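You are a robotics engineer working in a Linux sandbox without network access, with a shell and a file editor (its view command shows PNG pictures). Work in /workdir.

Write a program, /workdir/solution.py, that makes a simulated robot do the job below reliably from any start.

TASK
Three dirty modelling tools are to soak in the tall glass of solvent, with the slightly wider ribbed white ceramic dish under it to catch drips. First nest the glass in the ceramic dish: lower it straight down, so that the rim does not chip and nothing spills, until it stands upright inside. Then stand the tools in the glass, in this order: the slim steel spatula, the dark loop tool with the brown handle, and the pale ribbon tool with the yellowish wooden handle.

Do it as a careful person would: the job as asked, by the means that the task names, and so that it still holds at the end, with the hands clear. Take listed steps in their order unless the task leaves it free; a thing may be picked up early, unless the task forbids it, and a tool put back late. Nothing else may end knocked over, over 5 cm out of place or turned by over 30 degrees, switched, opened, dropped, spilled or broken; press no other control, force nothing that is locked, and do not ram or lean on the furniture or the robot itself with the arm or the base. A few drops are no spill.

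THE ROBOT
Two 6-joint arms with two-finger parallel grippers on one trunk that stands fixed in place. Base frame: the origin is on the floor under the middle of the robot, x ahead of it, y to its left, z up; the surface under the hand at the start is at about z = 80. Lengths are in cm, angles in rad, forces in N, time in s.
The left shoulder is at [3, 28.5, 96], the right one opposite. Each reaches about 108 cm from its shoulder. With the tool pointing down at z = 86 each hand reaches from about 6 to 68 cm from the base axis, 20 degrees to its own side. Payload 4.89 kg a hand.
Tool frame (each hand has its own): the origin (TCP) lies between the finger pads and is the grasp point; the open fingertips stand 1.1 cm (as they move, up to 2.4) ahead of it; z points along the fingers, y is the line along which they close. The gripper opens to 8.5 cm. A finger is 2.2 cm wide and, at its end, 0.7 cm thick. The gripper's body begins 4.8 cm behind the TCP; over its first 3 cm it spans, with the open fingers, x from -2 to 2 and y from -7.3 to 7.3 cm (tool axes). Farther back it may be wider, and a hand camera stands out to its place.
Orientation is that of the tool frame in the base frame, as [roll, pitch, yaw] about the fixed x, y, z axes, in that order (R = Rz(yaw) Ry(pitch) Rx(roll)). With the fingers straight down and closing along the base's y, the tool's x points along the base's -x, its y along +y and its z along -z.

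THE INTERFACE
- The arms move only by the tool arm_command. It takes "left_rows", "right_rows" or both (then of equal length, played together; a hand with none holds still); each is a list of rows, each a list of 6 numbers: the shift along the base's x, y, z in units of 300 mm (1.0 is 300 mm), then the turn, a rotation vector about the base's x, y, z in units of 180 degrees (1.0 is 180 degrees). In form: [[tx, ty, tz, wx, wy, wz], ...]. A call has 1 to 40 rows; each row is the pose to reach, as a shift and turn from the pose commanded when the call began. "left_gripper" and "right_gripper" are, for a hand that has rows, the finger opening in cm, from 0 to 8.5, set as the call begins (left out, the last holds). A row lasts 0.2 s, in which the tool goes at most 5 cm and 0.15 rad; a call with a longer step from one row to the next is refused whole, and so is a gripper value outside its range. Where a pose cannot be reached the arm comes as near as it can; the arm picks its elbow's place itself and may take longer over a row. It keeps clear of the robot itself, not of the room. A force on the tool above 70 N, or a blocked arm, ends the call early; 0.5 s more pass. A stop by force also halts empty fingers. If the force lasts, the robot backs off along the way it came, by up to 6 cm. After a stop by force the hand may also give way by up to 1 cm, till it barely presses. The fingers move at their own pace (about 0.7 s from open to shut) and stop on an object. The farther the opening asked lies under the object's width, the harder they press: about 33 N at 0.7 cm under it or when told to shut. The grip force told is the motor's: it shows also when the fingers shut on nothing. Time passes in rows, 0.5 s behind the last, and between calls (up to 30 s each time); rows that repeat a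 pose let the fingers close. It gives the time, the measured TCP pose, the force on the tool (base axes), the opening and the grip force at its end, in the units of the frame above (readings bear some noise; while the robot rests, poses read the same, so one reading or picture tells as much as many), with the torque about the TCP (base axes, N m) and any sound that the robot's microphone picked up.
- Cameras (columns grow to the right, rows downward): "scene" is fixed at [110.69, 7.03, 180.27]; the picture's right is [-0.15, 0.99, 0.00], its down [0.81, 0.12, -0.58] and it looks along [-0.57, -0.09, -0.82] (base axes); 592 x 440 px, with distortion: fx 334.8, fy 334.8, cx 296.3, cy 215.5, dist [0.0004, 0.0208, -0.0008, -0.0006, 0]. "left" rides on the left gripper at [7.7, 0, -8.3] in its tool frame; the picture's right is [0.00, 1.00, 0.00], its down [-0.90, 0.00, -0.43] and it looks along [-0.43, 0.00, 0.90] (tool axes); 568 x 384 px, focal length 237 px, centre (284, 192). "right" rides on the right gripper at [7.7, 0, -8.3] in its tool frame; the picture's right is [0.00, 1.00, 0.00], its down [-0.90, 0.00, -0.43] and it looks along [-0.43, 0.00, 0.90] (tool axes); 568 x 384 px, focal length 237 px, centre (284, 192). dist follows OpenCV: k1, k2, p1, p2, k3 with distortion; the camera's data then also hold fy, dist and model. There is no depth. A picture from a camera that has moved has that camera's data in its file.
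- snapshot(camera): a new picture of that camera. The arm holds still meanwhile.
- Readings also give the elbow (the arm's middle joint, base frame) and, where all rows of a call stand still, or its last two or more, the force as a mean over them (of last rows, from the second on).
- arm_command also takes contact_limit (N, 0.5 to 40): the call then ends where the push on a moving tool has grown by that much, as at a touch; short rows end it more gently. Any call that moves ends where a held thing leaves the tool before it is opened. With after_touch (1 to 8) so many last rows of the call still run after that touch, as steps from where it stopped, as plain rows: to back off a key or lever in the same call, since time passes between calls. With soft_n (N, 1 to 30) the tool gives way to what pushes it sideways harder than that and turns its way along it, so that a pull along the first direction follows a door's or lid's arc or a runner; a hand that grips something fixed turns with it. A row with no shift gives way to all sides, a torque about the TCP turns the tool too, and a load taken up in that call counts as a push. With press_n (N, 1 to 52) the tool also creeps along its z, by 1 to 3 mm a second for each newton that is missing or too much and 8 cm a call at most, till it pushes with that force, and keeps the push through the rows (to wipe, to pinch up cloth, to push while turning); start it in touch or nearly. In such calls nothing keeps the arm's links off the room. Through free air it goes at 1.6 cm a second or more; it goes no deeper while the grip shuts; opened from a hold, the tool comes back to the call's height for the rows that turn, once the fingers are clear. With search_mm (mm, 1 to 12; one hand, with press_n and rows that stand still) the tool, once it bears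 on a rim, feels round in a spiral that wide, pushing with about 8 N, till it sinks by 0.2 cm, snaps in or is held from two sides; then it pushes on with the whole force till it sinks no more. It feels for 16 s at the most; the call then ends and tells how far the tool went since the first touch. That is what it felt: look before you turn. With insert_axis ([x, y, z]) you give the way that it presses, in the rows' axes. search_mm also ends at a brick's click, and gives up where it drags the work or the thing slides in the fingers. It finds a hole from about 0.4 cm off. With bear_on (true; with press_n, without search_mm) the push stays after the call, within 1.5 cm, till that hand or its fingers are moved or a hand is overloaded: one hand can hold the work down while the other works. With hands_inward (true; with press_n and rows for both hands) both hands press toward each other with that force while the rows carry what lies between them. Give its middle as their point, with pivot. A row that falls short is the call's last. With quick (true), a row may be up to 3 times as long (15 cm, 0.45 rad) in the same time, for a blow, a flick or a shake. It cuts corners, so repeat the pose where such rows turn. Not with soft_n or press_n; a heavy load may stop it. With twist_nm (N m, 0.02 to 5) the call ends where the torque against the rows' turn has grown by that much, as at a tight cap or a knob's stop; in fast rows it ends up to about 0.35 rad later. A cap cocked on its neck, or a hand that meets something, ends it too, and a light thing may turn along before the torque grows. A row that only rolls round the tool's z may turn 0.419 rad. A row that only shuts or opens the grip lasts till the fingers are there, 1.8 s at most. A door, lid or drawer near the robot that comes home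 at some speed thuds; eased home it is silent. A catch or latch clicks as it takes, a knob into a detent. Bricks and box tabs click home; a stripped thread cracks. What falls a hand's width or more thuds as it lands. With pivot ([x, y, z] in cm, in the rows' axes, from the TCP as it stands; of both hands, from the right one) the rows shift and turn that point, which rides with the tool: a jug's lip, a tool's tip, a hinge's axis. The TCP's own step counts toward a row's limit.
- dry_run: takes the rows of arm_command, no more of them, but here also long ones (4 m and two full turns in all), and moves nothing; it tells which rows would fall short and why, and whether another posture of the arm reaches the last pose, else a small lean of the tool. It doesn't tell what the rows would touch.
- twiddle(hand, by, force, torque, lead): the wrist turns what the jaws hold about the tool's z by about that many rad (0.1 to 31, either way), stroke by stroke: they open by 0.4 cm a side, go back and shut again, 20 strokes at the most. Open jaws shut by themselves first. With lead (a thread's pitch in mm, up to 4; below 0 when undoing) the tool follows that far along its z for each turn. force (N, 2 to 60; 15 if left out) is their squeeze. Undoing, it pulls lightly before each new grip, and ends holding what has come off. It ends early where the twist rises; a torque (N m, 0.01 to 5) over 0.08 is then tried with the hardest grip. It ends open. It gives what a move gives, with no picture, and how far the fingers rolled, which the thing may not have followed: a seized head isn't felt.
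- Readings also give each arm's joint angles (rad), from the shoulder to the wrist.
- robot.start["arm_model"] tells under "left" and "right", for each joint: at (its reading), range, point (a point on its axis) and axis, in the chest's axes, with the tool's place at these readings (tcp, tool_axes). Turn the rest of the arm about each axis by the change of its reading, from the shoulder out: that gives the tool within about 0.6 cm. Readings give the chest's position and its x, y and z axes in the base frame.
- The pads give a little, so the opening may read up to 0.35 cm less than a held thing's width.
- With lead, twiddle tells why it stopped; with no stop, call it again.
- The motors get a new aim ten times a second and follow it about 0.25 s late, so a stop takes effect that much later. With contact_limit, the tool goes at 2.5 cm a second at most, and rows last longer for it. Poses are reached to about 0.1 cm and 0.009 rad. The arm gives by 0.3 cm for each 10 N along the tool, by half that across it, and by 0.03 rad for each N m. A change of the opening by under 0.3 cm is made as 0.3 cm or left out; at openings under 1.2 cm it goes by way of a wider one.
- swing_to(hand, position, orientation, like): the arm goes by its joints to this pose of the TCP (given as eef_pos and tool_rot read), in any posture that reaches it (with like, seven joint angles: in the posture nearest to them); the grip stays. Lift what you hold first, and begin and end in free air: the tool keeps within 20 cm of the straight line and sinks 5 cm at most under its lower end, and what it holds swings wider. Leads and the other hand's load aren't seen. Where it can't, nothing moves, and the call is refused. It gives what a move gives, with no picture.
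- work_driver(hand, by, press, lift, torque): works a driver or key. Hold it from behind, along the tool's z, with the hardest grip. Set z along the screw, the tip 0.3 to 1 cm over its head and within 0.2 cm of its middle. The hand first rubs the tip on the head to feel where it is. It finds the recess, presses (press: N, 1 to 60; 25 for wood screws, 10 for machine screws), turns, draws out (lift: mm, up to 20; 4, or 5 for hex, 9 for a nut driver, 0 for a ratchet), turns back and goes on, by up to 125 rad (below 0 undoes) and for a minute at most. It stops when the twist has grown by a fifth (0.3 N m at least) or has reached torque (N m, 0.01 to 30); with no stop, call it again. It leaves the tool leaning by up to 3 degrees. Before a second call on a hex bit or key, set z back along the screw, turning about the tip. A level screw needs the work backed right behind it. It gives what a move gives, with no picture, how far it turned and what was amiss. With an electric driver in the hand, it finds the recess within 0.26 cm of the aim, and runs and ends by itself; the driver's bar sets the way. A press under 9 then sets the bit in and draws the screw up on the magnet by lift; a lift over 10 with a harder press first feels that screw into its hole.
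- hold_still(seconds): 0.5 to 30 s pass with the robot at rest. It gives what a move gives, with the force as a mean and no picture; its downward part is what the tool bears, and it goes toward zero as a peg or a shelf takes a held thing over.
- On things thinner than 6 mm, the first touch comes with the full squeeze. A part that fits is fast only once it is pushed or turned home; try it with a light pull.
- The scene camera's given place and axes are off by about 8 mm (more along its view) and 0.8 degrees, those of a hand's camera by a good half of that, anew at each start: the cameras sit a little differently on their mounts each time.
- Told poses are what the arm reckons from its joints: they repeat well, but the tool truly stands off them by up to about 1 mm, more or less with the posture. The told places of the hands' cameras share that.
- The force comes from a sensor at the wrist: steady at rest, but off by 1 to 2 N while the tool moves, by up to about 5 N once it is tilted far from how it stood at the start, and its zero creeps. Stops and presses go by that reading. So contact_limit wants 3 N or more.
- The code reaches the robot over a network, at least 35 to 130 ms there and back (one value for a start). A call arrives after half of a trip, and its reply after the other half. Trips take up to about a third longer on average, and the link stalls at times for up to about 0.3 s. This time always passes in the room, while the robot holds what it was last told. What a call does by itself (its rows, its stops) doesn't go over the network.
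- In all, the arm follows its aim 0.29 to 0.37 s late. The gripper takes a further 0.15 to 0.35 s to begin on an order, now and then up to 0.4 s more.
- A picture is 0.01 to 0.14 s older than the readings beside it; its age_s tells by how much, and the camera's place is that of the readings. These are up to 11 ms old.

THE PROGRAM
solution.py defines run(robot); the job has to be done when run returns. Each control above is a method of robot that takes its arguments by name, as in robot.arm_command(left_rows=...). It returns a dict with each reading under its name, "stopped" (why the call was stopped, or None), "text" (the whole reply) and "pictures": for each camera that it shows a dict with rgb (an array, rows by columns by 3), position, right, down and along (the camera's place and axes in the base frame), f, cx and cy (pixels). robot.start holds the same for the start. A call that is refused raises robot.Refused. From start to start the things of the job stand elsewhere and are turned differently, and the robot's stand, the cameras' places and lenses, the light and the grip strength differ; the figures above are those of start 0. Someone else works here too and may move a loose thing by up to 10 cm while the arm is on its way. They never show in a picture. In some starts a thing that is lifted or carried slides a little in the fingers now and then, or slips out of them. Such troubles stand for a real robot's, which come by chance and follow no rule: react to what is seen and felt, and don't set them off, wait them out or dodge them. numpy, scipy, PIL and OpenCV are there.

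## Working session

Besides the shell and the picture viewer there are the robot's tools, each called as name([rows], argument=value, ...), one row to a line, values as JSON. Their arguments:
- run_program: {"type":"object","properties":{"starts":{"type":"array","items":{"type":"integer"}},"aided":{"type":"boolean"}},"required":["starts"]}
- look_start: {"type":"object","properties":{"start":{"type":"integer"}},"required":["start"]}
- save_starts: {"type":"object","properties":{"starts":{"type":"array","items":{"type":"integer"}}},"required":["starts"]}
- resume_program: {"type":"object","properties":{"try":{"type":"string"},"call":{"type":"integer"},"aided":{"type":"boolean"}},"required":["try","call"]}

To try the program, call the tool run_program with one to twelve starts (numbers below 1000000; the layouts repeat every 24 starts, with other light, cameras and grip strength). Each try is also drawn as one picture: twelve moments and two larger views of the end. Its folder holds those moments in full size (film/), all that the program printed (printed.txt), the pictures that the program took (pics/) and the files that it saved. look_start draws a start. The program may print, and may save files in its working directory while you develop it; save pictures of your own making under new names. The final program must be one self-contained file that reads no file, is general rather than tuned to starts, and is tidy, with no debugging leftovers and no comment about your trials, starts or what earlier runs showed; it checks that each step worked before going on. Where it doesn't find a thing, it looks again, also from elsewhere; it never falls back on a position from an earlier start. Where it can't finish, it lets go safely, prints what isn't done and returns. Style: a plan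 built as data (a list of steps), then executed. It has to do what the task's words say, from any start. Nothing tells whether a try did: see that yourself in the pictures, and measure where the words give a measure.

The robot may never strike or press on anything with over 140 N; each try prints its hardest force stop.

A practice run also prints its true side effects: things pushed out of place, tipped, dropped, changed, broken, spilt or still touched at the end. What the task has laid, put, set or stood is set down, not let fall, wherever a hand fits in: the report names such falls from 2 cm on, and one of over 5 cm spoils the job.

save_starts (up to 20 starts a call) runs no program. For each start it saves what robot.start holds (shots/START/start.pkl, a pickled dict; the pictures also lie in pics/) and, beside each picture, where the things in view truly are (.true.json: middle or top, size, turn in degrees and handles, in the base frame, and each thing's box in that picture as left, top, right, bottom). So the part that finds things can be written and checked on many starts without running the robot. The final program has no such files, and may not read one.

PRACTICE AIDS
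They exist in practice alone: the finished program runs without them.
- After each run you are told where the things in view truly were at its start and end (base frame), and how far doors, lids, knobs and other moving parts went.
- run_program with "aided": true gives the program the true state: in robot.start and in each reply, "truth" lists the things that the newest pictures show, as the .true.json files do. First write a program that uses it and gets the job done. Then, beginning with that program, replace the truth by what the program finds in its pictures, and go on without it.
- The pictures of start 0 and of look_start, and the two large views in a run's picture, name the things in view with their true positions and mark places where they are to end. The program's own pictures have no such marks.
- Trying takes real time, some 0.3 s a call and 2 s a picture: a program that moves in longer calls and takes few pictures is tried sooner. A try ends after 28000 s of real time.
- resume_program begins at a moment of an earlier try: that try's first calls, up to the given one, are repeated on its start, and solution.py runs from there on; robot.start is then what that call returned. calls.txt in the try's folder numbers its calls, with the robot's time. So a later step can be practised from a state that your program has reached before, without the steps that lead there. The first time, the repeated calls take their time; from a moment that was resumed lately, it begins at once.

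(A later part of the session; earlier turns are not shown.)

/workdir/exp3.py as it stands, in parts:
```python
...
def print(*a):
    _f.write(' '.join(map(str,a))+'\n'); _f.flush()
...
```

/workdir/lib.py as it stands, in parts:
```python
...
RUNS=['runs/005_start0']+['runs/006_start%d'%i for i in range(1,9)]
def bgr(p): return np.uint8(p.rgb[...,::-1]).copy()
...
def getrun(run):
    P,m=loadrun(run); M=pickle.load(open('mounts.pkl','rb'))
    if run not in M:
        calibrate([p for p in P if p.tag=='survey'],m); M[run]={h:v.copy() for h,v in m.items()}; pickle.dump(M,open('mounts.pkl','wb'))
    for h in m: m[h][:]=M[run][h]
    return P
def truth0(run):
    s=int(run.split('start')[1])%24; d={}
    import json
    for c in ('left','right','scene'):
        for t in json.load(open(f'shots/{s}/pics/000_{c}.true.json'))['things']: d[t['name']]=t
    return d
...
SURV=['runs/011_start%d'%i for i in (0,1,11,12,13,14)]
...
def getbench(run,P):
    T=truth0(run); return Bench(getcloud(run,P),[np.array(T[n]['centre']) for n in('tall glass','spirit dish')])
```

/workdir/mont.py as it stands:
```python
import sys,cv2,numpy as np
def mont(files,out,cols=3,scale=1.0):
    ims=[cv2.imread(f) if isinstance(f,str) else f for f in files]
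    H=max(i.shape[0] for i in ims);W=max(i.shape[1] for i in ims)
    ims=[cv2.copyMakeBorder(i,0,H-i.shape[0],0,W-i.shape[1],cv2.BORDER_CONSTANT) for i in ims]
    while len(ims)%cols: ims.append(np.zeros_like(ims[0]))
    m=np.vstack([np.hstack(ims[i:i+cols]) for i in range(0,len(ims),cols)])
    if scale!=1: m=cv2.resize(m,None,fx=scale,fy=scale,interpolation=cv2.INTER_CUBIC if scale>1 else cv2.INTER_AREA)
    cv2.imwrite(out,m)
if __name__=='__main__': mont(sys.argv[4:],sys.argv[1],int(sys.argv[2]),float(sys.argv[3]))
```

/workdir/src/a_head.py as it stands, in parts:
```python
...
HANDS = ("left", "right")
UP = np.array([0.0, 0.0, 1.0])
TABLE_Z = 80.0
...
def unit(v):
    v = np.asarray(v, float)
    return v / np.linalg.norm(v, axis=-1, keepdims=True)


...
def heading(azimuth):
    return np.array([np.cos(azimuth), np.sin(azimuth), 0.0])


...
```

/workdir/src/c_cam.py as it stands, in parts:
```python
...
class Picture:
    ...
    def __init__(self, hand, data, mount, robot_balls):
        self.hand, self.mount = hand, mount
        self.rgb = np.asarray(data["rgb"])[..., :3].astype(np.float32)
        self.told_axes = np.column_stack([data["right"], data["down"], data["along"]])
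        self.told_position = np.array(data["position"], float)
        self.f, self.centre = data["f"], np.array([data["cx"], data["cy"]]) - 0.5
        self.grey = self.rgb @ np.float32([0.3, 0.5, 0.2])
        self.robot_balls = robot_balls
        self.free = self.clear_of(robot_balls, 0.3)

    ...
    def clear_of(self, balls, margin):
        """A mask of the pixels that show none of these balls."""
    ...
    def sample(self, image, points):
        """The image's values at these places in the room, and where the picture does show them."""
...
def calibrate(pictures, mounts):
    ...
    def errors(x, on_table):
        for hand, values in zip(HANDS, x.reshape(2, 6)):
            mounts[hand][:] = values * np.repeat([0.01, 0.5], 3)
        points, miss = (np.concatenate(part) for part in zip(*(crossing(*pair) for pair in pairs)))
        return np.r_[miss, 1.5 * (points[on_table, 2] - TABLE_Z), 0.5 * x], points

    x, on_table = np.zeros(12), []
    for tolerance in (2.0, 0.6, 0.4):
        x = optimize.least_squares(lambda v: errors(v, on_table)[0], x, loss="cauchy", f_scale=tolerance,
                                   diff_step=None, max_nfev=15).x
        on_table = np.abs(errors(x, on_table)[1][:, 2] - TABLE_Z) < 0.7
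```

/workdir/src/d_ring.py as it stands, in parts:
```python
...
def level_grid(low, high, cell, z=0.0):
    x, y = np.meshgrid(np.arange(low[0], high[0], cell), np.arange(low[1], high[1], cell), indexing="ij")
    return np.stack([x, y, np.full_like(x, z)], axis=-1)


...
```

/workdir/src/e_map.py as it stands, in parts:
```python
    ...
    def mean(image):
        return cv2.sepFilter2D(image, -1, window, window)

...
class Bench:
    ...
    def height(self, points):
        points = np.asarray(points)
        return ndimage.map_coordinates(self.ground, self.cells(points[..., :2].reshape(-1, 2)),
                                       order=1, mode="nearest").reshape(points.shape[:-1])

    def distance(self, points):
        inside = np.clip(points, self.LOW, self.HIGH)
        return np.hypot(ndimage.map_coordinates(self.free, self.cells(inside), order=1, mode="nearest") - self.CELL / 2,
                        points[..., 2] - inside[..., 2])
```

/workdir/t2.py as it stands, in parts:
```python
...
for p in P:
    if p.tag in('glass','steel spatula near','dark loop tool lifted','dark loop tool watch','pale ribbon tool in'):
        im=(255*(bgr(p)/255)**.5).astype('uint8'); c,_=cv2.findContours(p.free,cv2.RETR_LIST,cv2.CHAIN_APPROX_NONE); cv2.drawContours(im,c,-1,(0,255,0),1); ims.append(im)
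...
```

View /workdir/v/a.png

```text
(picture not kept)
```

```bash
cd /workdir; cat > t6.py <<'E'
from lib import *
import time,warnings
warnings.simplefilter('ignore')
ims=[]
for run in SURV[:6]:
    P=getrun(run); b=getbench(run,P); T=truth0(run); dy=T['dark loop tool']['centre'][1]-9.7
    g=level_grid((50,-26+dy),(108,26+dy),0.1); g[...,2]=b.height(g)+0.35
    t=time.time(); st=[];W=[]
    for p in P:
        v,s=p.sample(np.log(p.rgb+12),g); d=unit(p.position-g)
        for k in (4,7,10,13,16,19,22,25,28):
            s&=b.distance((g+d*k)[::5,::5]).repeat(5,0).repeat(5,1)>0.9
        v=v-cv2.GaussianBlur(v*s[...,None],(0,0),40).mean(-1,keepdims=True)/(cv2.GaussianBlur(np.float32(s),(0,0),40)[...,None]+1e-3)
        st.append(np.where(s[...,None],v,np.nan)); W.append(s*(d[...,2]/np.linalg.norm(p.position-g,axis=-1))**4)
    W=np.array(W); o=np.nansum(np.array(st)*W[...,None],0)/(W.sum(0)[...,None]+1e-20); print(time.time()-t)
    ims.append(np.uint8(np.clip(np.exp(o)*85-12,0,255))[...,::-1])
mont(ims,'v/a.png',3,1.2)
E
python t6.py
```

```text
4.310009956359863
4.200742483139038
4.127655029296875
4.1806700229644775
3.764488935470581
3.997978448867798
```

View /workdir/v/a.png

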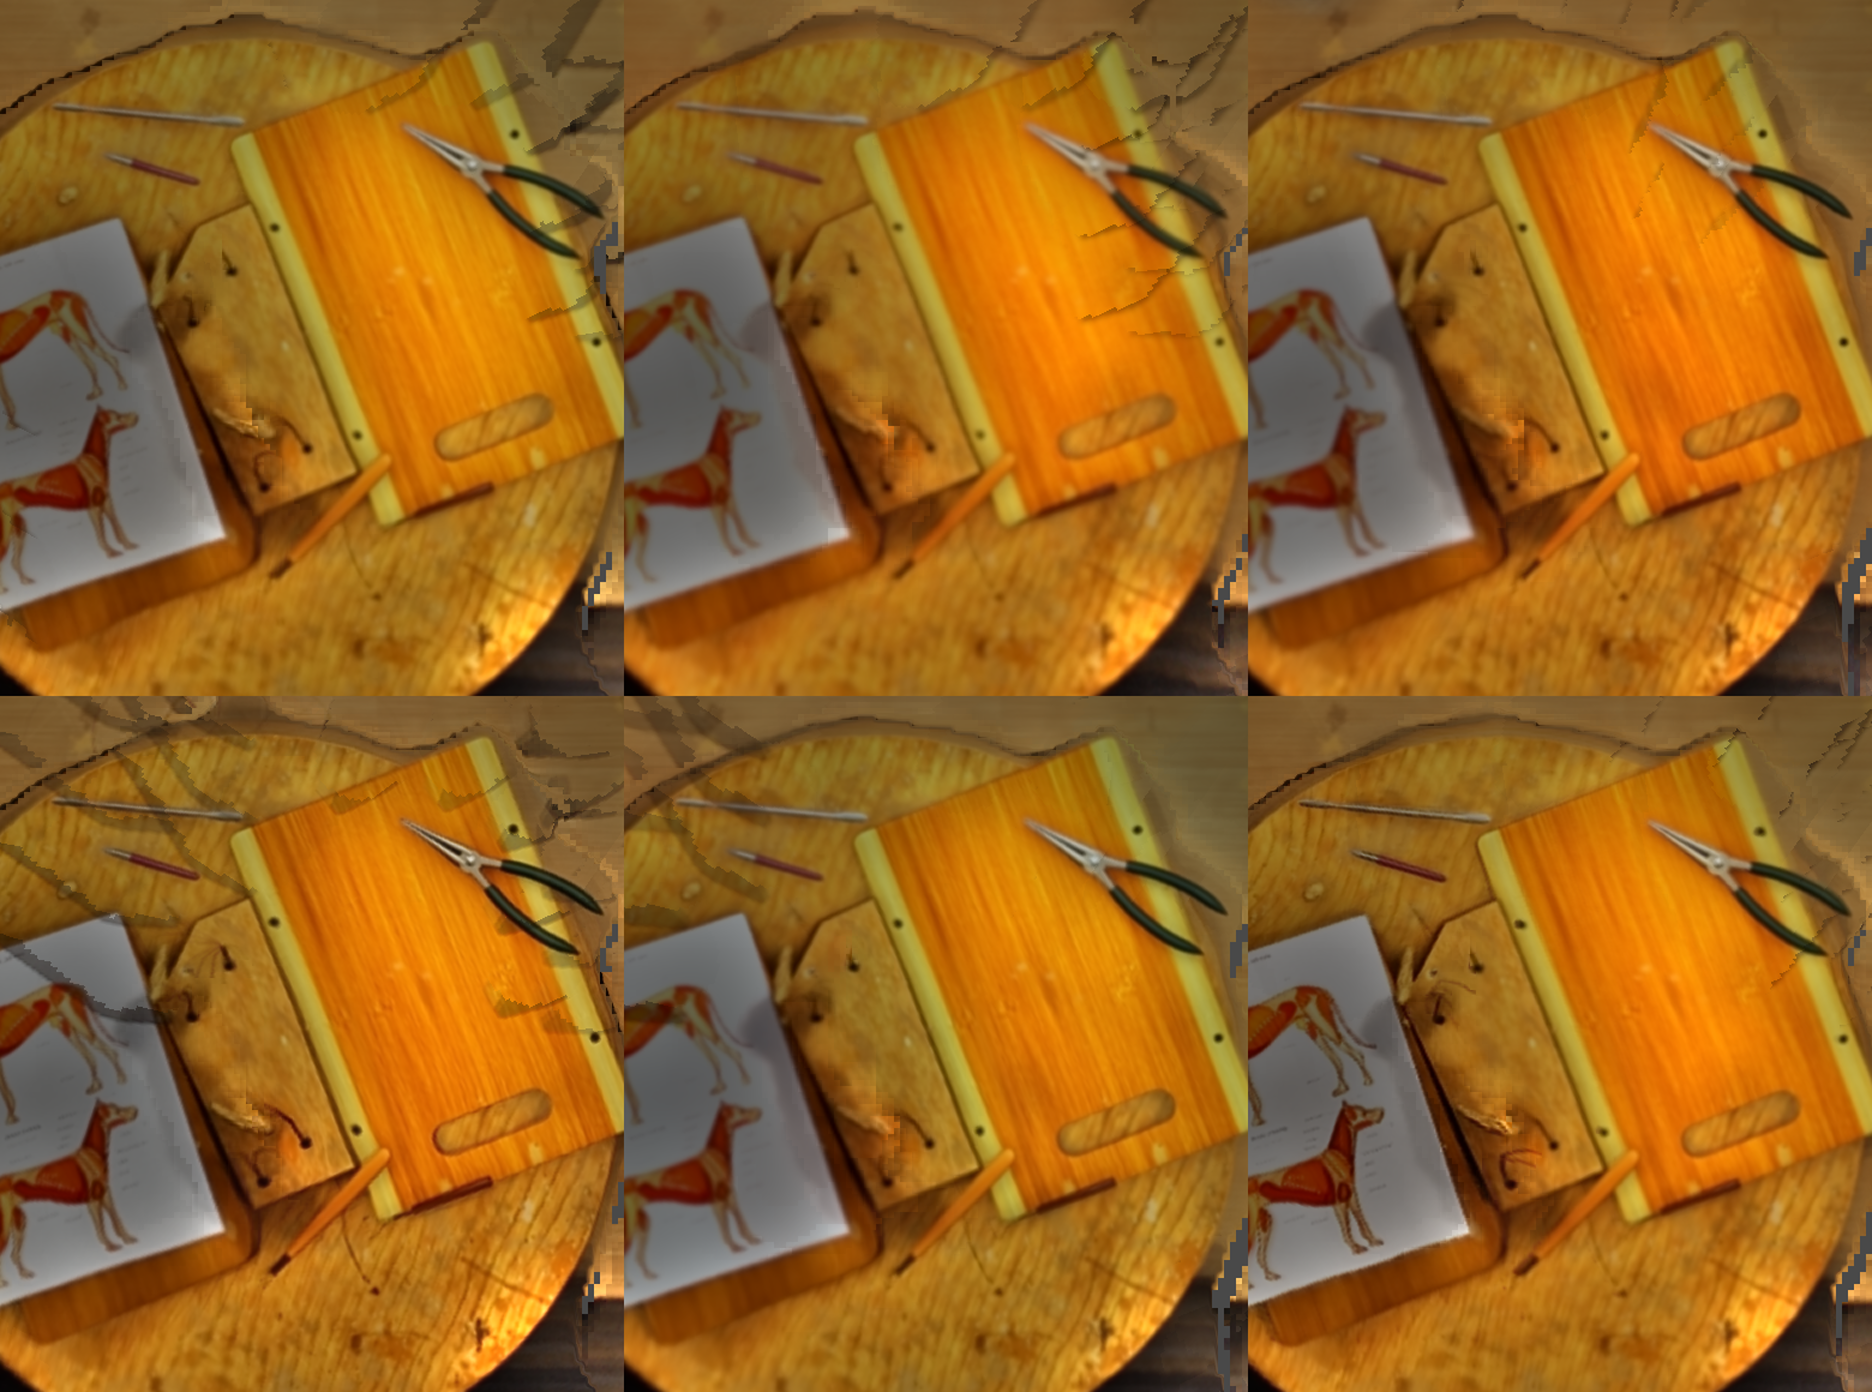

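```bash
cd /workdir; cat > t6.py <<'E'
from lib import *
rows=[]
for name,sg,z0,sl in (('steel spatula',-1,85.78,0),('dark loop tool',1,87.0,0),('pale ribbon tool',1,86.65,-0.105)):
    ims=[]
    for run in RUNS[0],RUNS[3],RUNS[5]:
        P=getrun(run); t=truth0(run)[name]; u=heading(np.radians(t['yaw']))*sg; v=np.cross(UP,u); u=unit(u+UP*sl); c=np.array([*t['centre'][:2],z0])
        for tag in ('mid','near'):
            p=[p for p in P if p.tag==name+' '+tag][0]
            s,w=np.meshgrid(np.arange(-10,10,1/30),np.arange(-2,2,1/30)); im=np.uint8(p.sample(p.rgb,c+s[...,None]*u+w[...,None]*v)[0])[...,::-1].copy()
            for k in range(-10,10): cv2.line(im,(300+30*k,0),(300+30*k,12 if k%2==0 else 5),(255,255,255) if k else (0,0,255))
            cv2.line(im,(0,60),(20,60),(255,255,255))
            ims.append(im)
    rows.append(np.vstack(ims))
P=getrun(SURV[3]); ms=[]
for p in P[0],P[8],P[20]:
    im=np.uint8(255*(bgr(p)/255)**.5); e=cv2.Canny(p.free*255,10,20); im[e>0]=(0,255,0); ms.append(cv2.resize(im,(600,406)))
cv2.imwrite('v/a.png',np.vstack([np.hstack(rows),np.hstack(ms)]))
E
python t6.py
```

```text
(no output)
```

View /workdir/v/a.png

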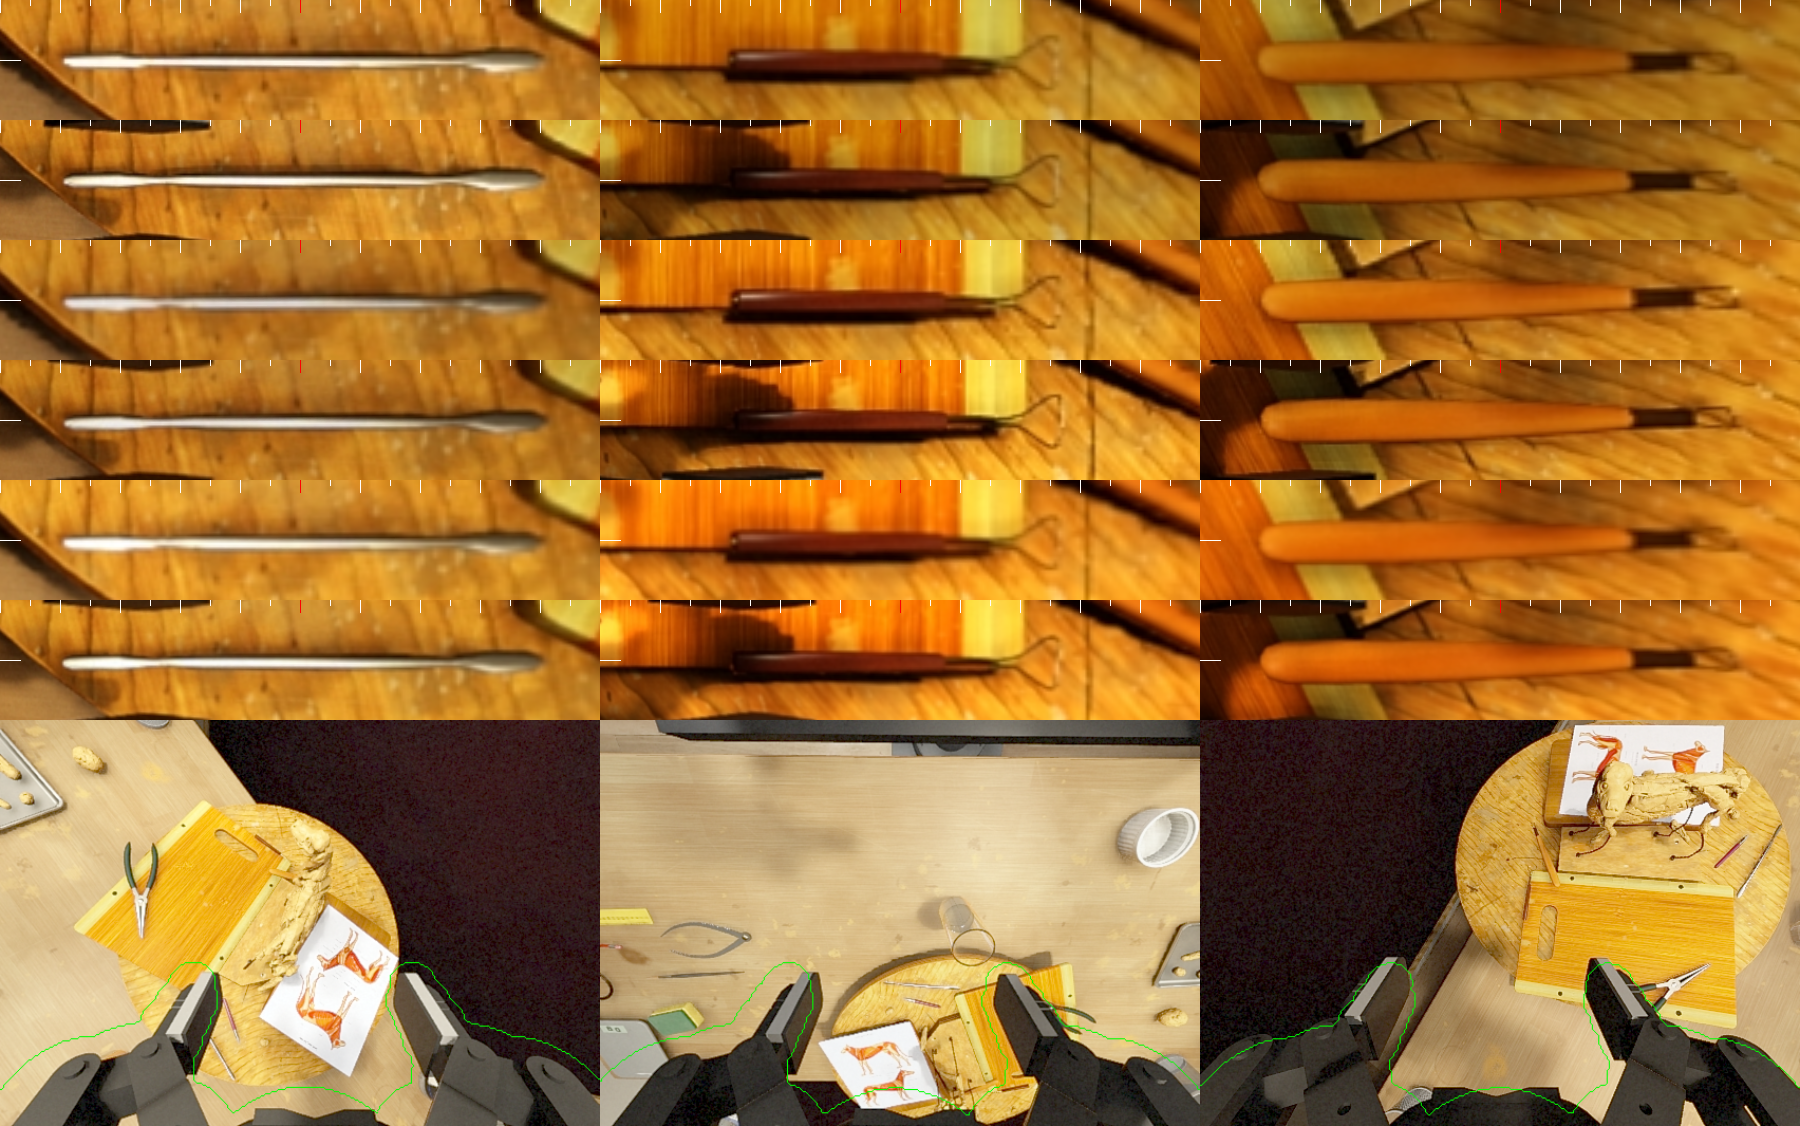

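```bash
cd /workdir; python - <<'E'
s=open('src/c_cam.py').read()
s=s.replace("        self.robot_balls = robot_balls\n        self.free = self.clear_of(robot_balls, 0.3)","        self.robot_balls = robot_balls\n        self.free = self.clear_of(robot_balls, 0.3 if mount.any() else 0.9)")
s=s.replace("        on_table = np.abs(errors(x, on_table)[1][:, 2] - TABLE_Z) < 0.7\n","        on_table = np.abs(errors(x, on_table)[1][:, 2] - TABLE_Z) < 0.7\n    for picture in pictures:\n        picture.free = picture.clear_of(picture.robot_balls, 0.3)\n")
open('src/c_cam.py','w').write(s)
s=open('lib.py').read()
s=s.replace("    for h in m: m[h][:]=M[run][h]\n","    for h in m: m[h][:]=M[run][h]\n    for p in P: p.free=p.clear_of(p.robot_balls,0.3)\n")
s+='''
def true_rod(run,name):
    sg,z0,sl,half={'steel spatula':(-1,85.78,0,7.85),'dark loop tool':(1,87.0,0,5.65),'pale ribbon tool':(1,86.65,-0.105,8.0)}[name]
    t=truth0(run)[name]; u=unit(heading(np.radians(t['yaw']+(1.0 if sg>0 else 0)))*sg+UP*sl); return np.array([*t['centre'][:2],z0])-half*u,u
'''
open('lib.py','w').write(s)
E
rm runs/011*/cloud.npy
cat > t6.py <<'E'
from lib import *
def feat(c): 
    s=c.sum(-1)+15; return np.stack([np.log(s),(c[...,0]-c[...,1])/s*100,(c[...,1]-c[...,2])/s*100],-1)
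for run in RUNS[:5]+SURV:
    P=getrun(run); T=truth0(run); dy=T['dark loop tool']['centre'][1]-9.7
    S={}
    for k,n,a,b in (('steel','steel spatula',1,15),('brown','dark loop tool',1,6.5),('orange','pale ribbon tool',1,11),('ferr','pale ribbon tool',12.8,14)):
        o,u=true_rod(run,n); S[k]=o+np.linspace(a,b,30)[:,None]*u
    S['turnt']=level_grid((98,3+dy),(104,10+dy),.5,85.5).reshape(-1,3); S['bamboo']=level_grid((72,6+dy),(82,16+dy),.5,86.6).reshape(-1,3); S['table']=level_grid((25,-40),(50,40),2,80).reshape(-1,3)
    for h in HANDS:
        if h=='right' and run not in SURV: continue
        o={}
        for k,X in S.items():
            V=[]
            for p in P:
                if p.hand==h and p.tag=='survey':
                    v,s=p.sample(p.rgb,X)
                    if s.mean()>.3: V.append(np.median(v[s],0))
            o[k]=np.median(V,0)
        g=o['table']/[150,105,55]; g/=g.mean()
        print(run[5:],h[0],np.int32(o['table']),' '.join('%s %.1f %3d %3d|'%(k,*feat(v/g)) for k,v in o.items() if k!='table'))
E
python t6.py
```

```text
005_start0 l [170 132  72] steel 5.7  16  11| brown 5.0  46  21| orange 5.8  30  24| ferr 5.0  38  25| turnt 6.0  18  26| bamboo 5.9  30  32|
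006_start1 l [196 143  71] steel 5.9  16  11| brown 5.3  39  22| orange 5.8  31  25| ferr 5.2  34  27| turnt 6.0  19  25| bamboo 5.9  31  31|
006_start2 l [166 119  61] steel 5.4  17  18| brown 4.9  51  18| orange 5.8  30  27| ferr 4.6  46  19| turnt 5.9  19  26| bamboo 5.8  31  31|
006_start3 l [197 145  71] steel 5.6  18  15| brown 5.0  48  20| orange 5.9  30  26| ferr 5.1  35  23| turnt 6.0  19  25| bamboo 6.0  30  31|
006_start4 l [187 136  70] steel 5.9   7   4| brown 5.1  47  20| orange 6.0  30  26| ferr 4.8  44  21| turnt 6.1  18  25| bamboo 6.0  26  33|
011_start0 l [169 131  70] steel 5.7  16   9| brown 5.1  44  23| orange 5.8  29  26| ferr 4.9  37  25| turnt 5.9  19  25| bamboo 5.9  28  33|
011_start0 r [220 169  96] steel 6.4   7   7| brown 5.3  41  24| orange 6.0  27  27| ferr 5.2  35  25| turnt 6.2  19  25| bamboo 6.0  33  30|
011_start1 l [193 140  71] steel 6.0  10  10| brown 5.2  39  24| orange 5.9  31  26| ferr 5.4  27  28| turnt 6.0  20  25| bamboo 6.0  28  33|
011_start1 r [254 192 107] steel 6.5   9   7| brown 5.6  36  26| orange 6.1  28  26| ferr 5.8  26  25| turnt 6.2  18  25| bamboo 6.1  26  34|
011_start11 l [175 125  62] steel 6.0   6   4| brown 5.0  46  20| orange 5.8  32  26| ferr 5.1  34  26| turnt 5.9  22  25| bamboo 5.9  30  31|
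011_start11 r [224 169  96] steel 6.4   9   6| brown 5.5  42  24| orange 6.0  29  26| ferr 5.6  28  26| turnt 6.1  19  26| bamboo 6.1  27  33|
011_start12 l [169 122  63] steel 5.3  24  20| brown 4.9  46  18| orange 5.7  32  26| ferr 5.3  26  18| turnt 5.9  21  25| bamboo 5.9  29  31|
011_start12 r [196 155  89] steel 6.3  10   9| brown 5.3  41  23| orange 5.9  32  26| ferr 5.8  24  23| turnt 6.1  18  26| bamboo 6.0  32  30|
011_start13 l [161 128  71] steel 5.9  11   5| brown 5.0  44  22| orange 5.9  31  26| ferr 5.1  32  27| turnt 6.0  19  25| bamboo 5.9  31  31|
011_start13 r [238 176 104] steel 6.5   6   7| brown 5.5  39  24| orange 6.0  30  25| ferr 5.6  29  28| turnt 6.2  19  26| bamboo 6.1  23  35|
011_start14 l [175 129  65] steel 6.0  10  11| brown 5.0  48  20| orange 5.8  31  26| ferr 5.0  37  25| turnt 6.0  19  26| bamboo 6.0  29  32|
011_start14 r [211 163  93] steel 6.5   5   7| brown 5.3  44  15| orange 6.0  28  25| ferr 5.0  41  19| turnt 6.1  20  26| bamboo 6.0  31  31|
```

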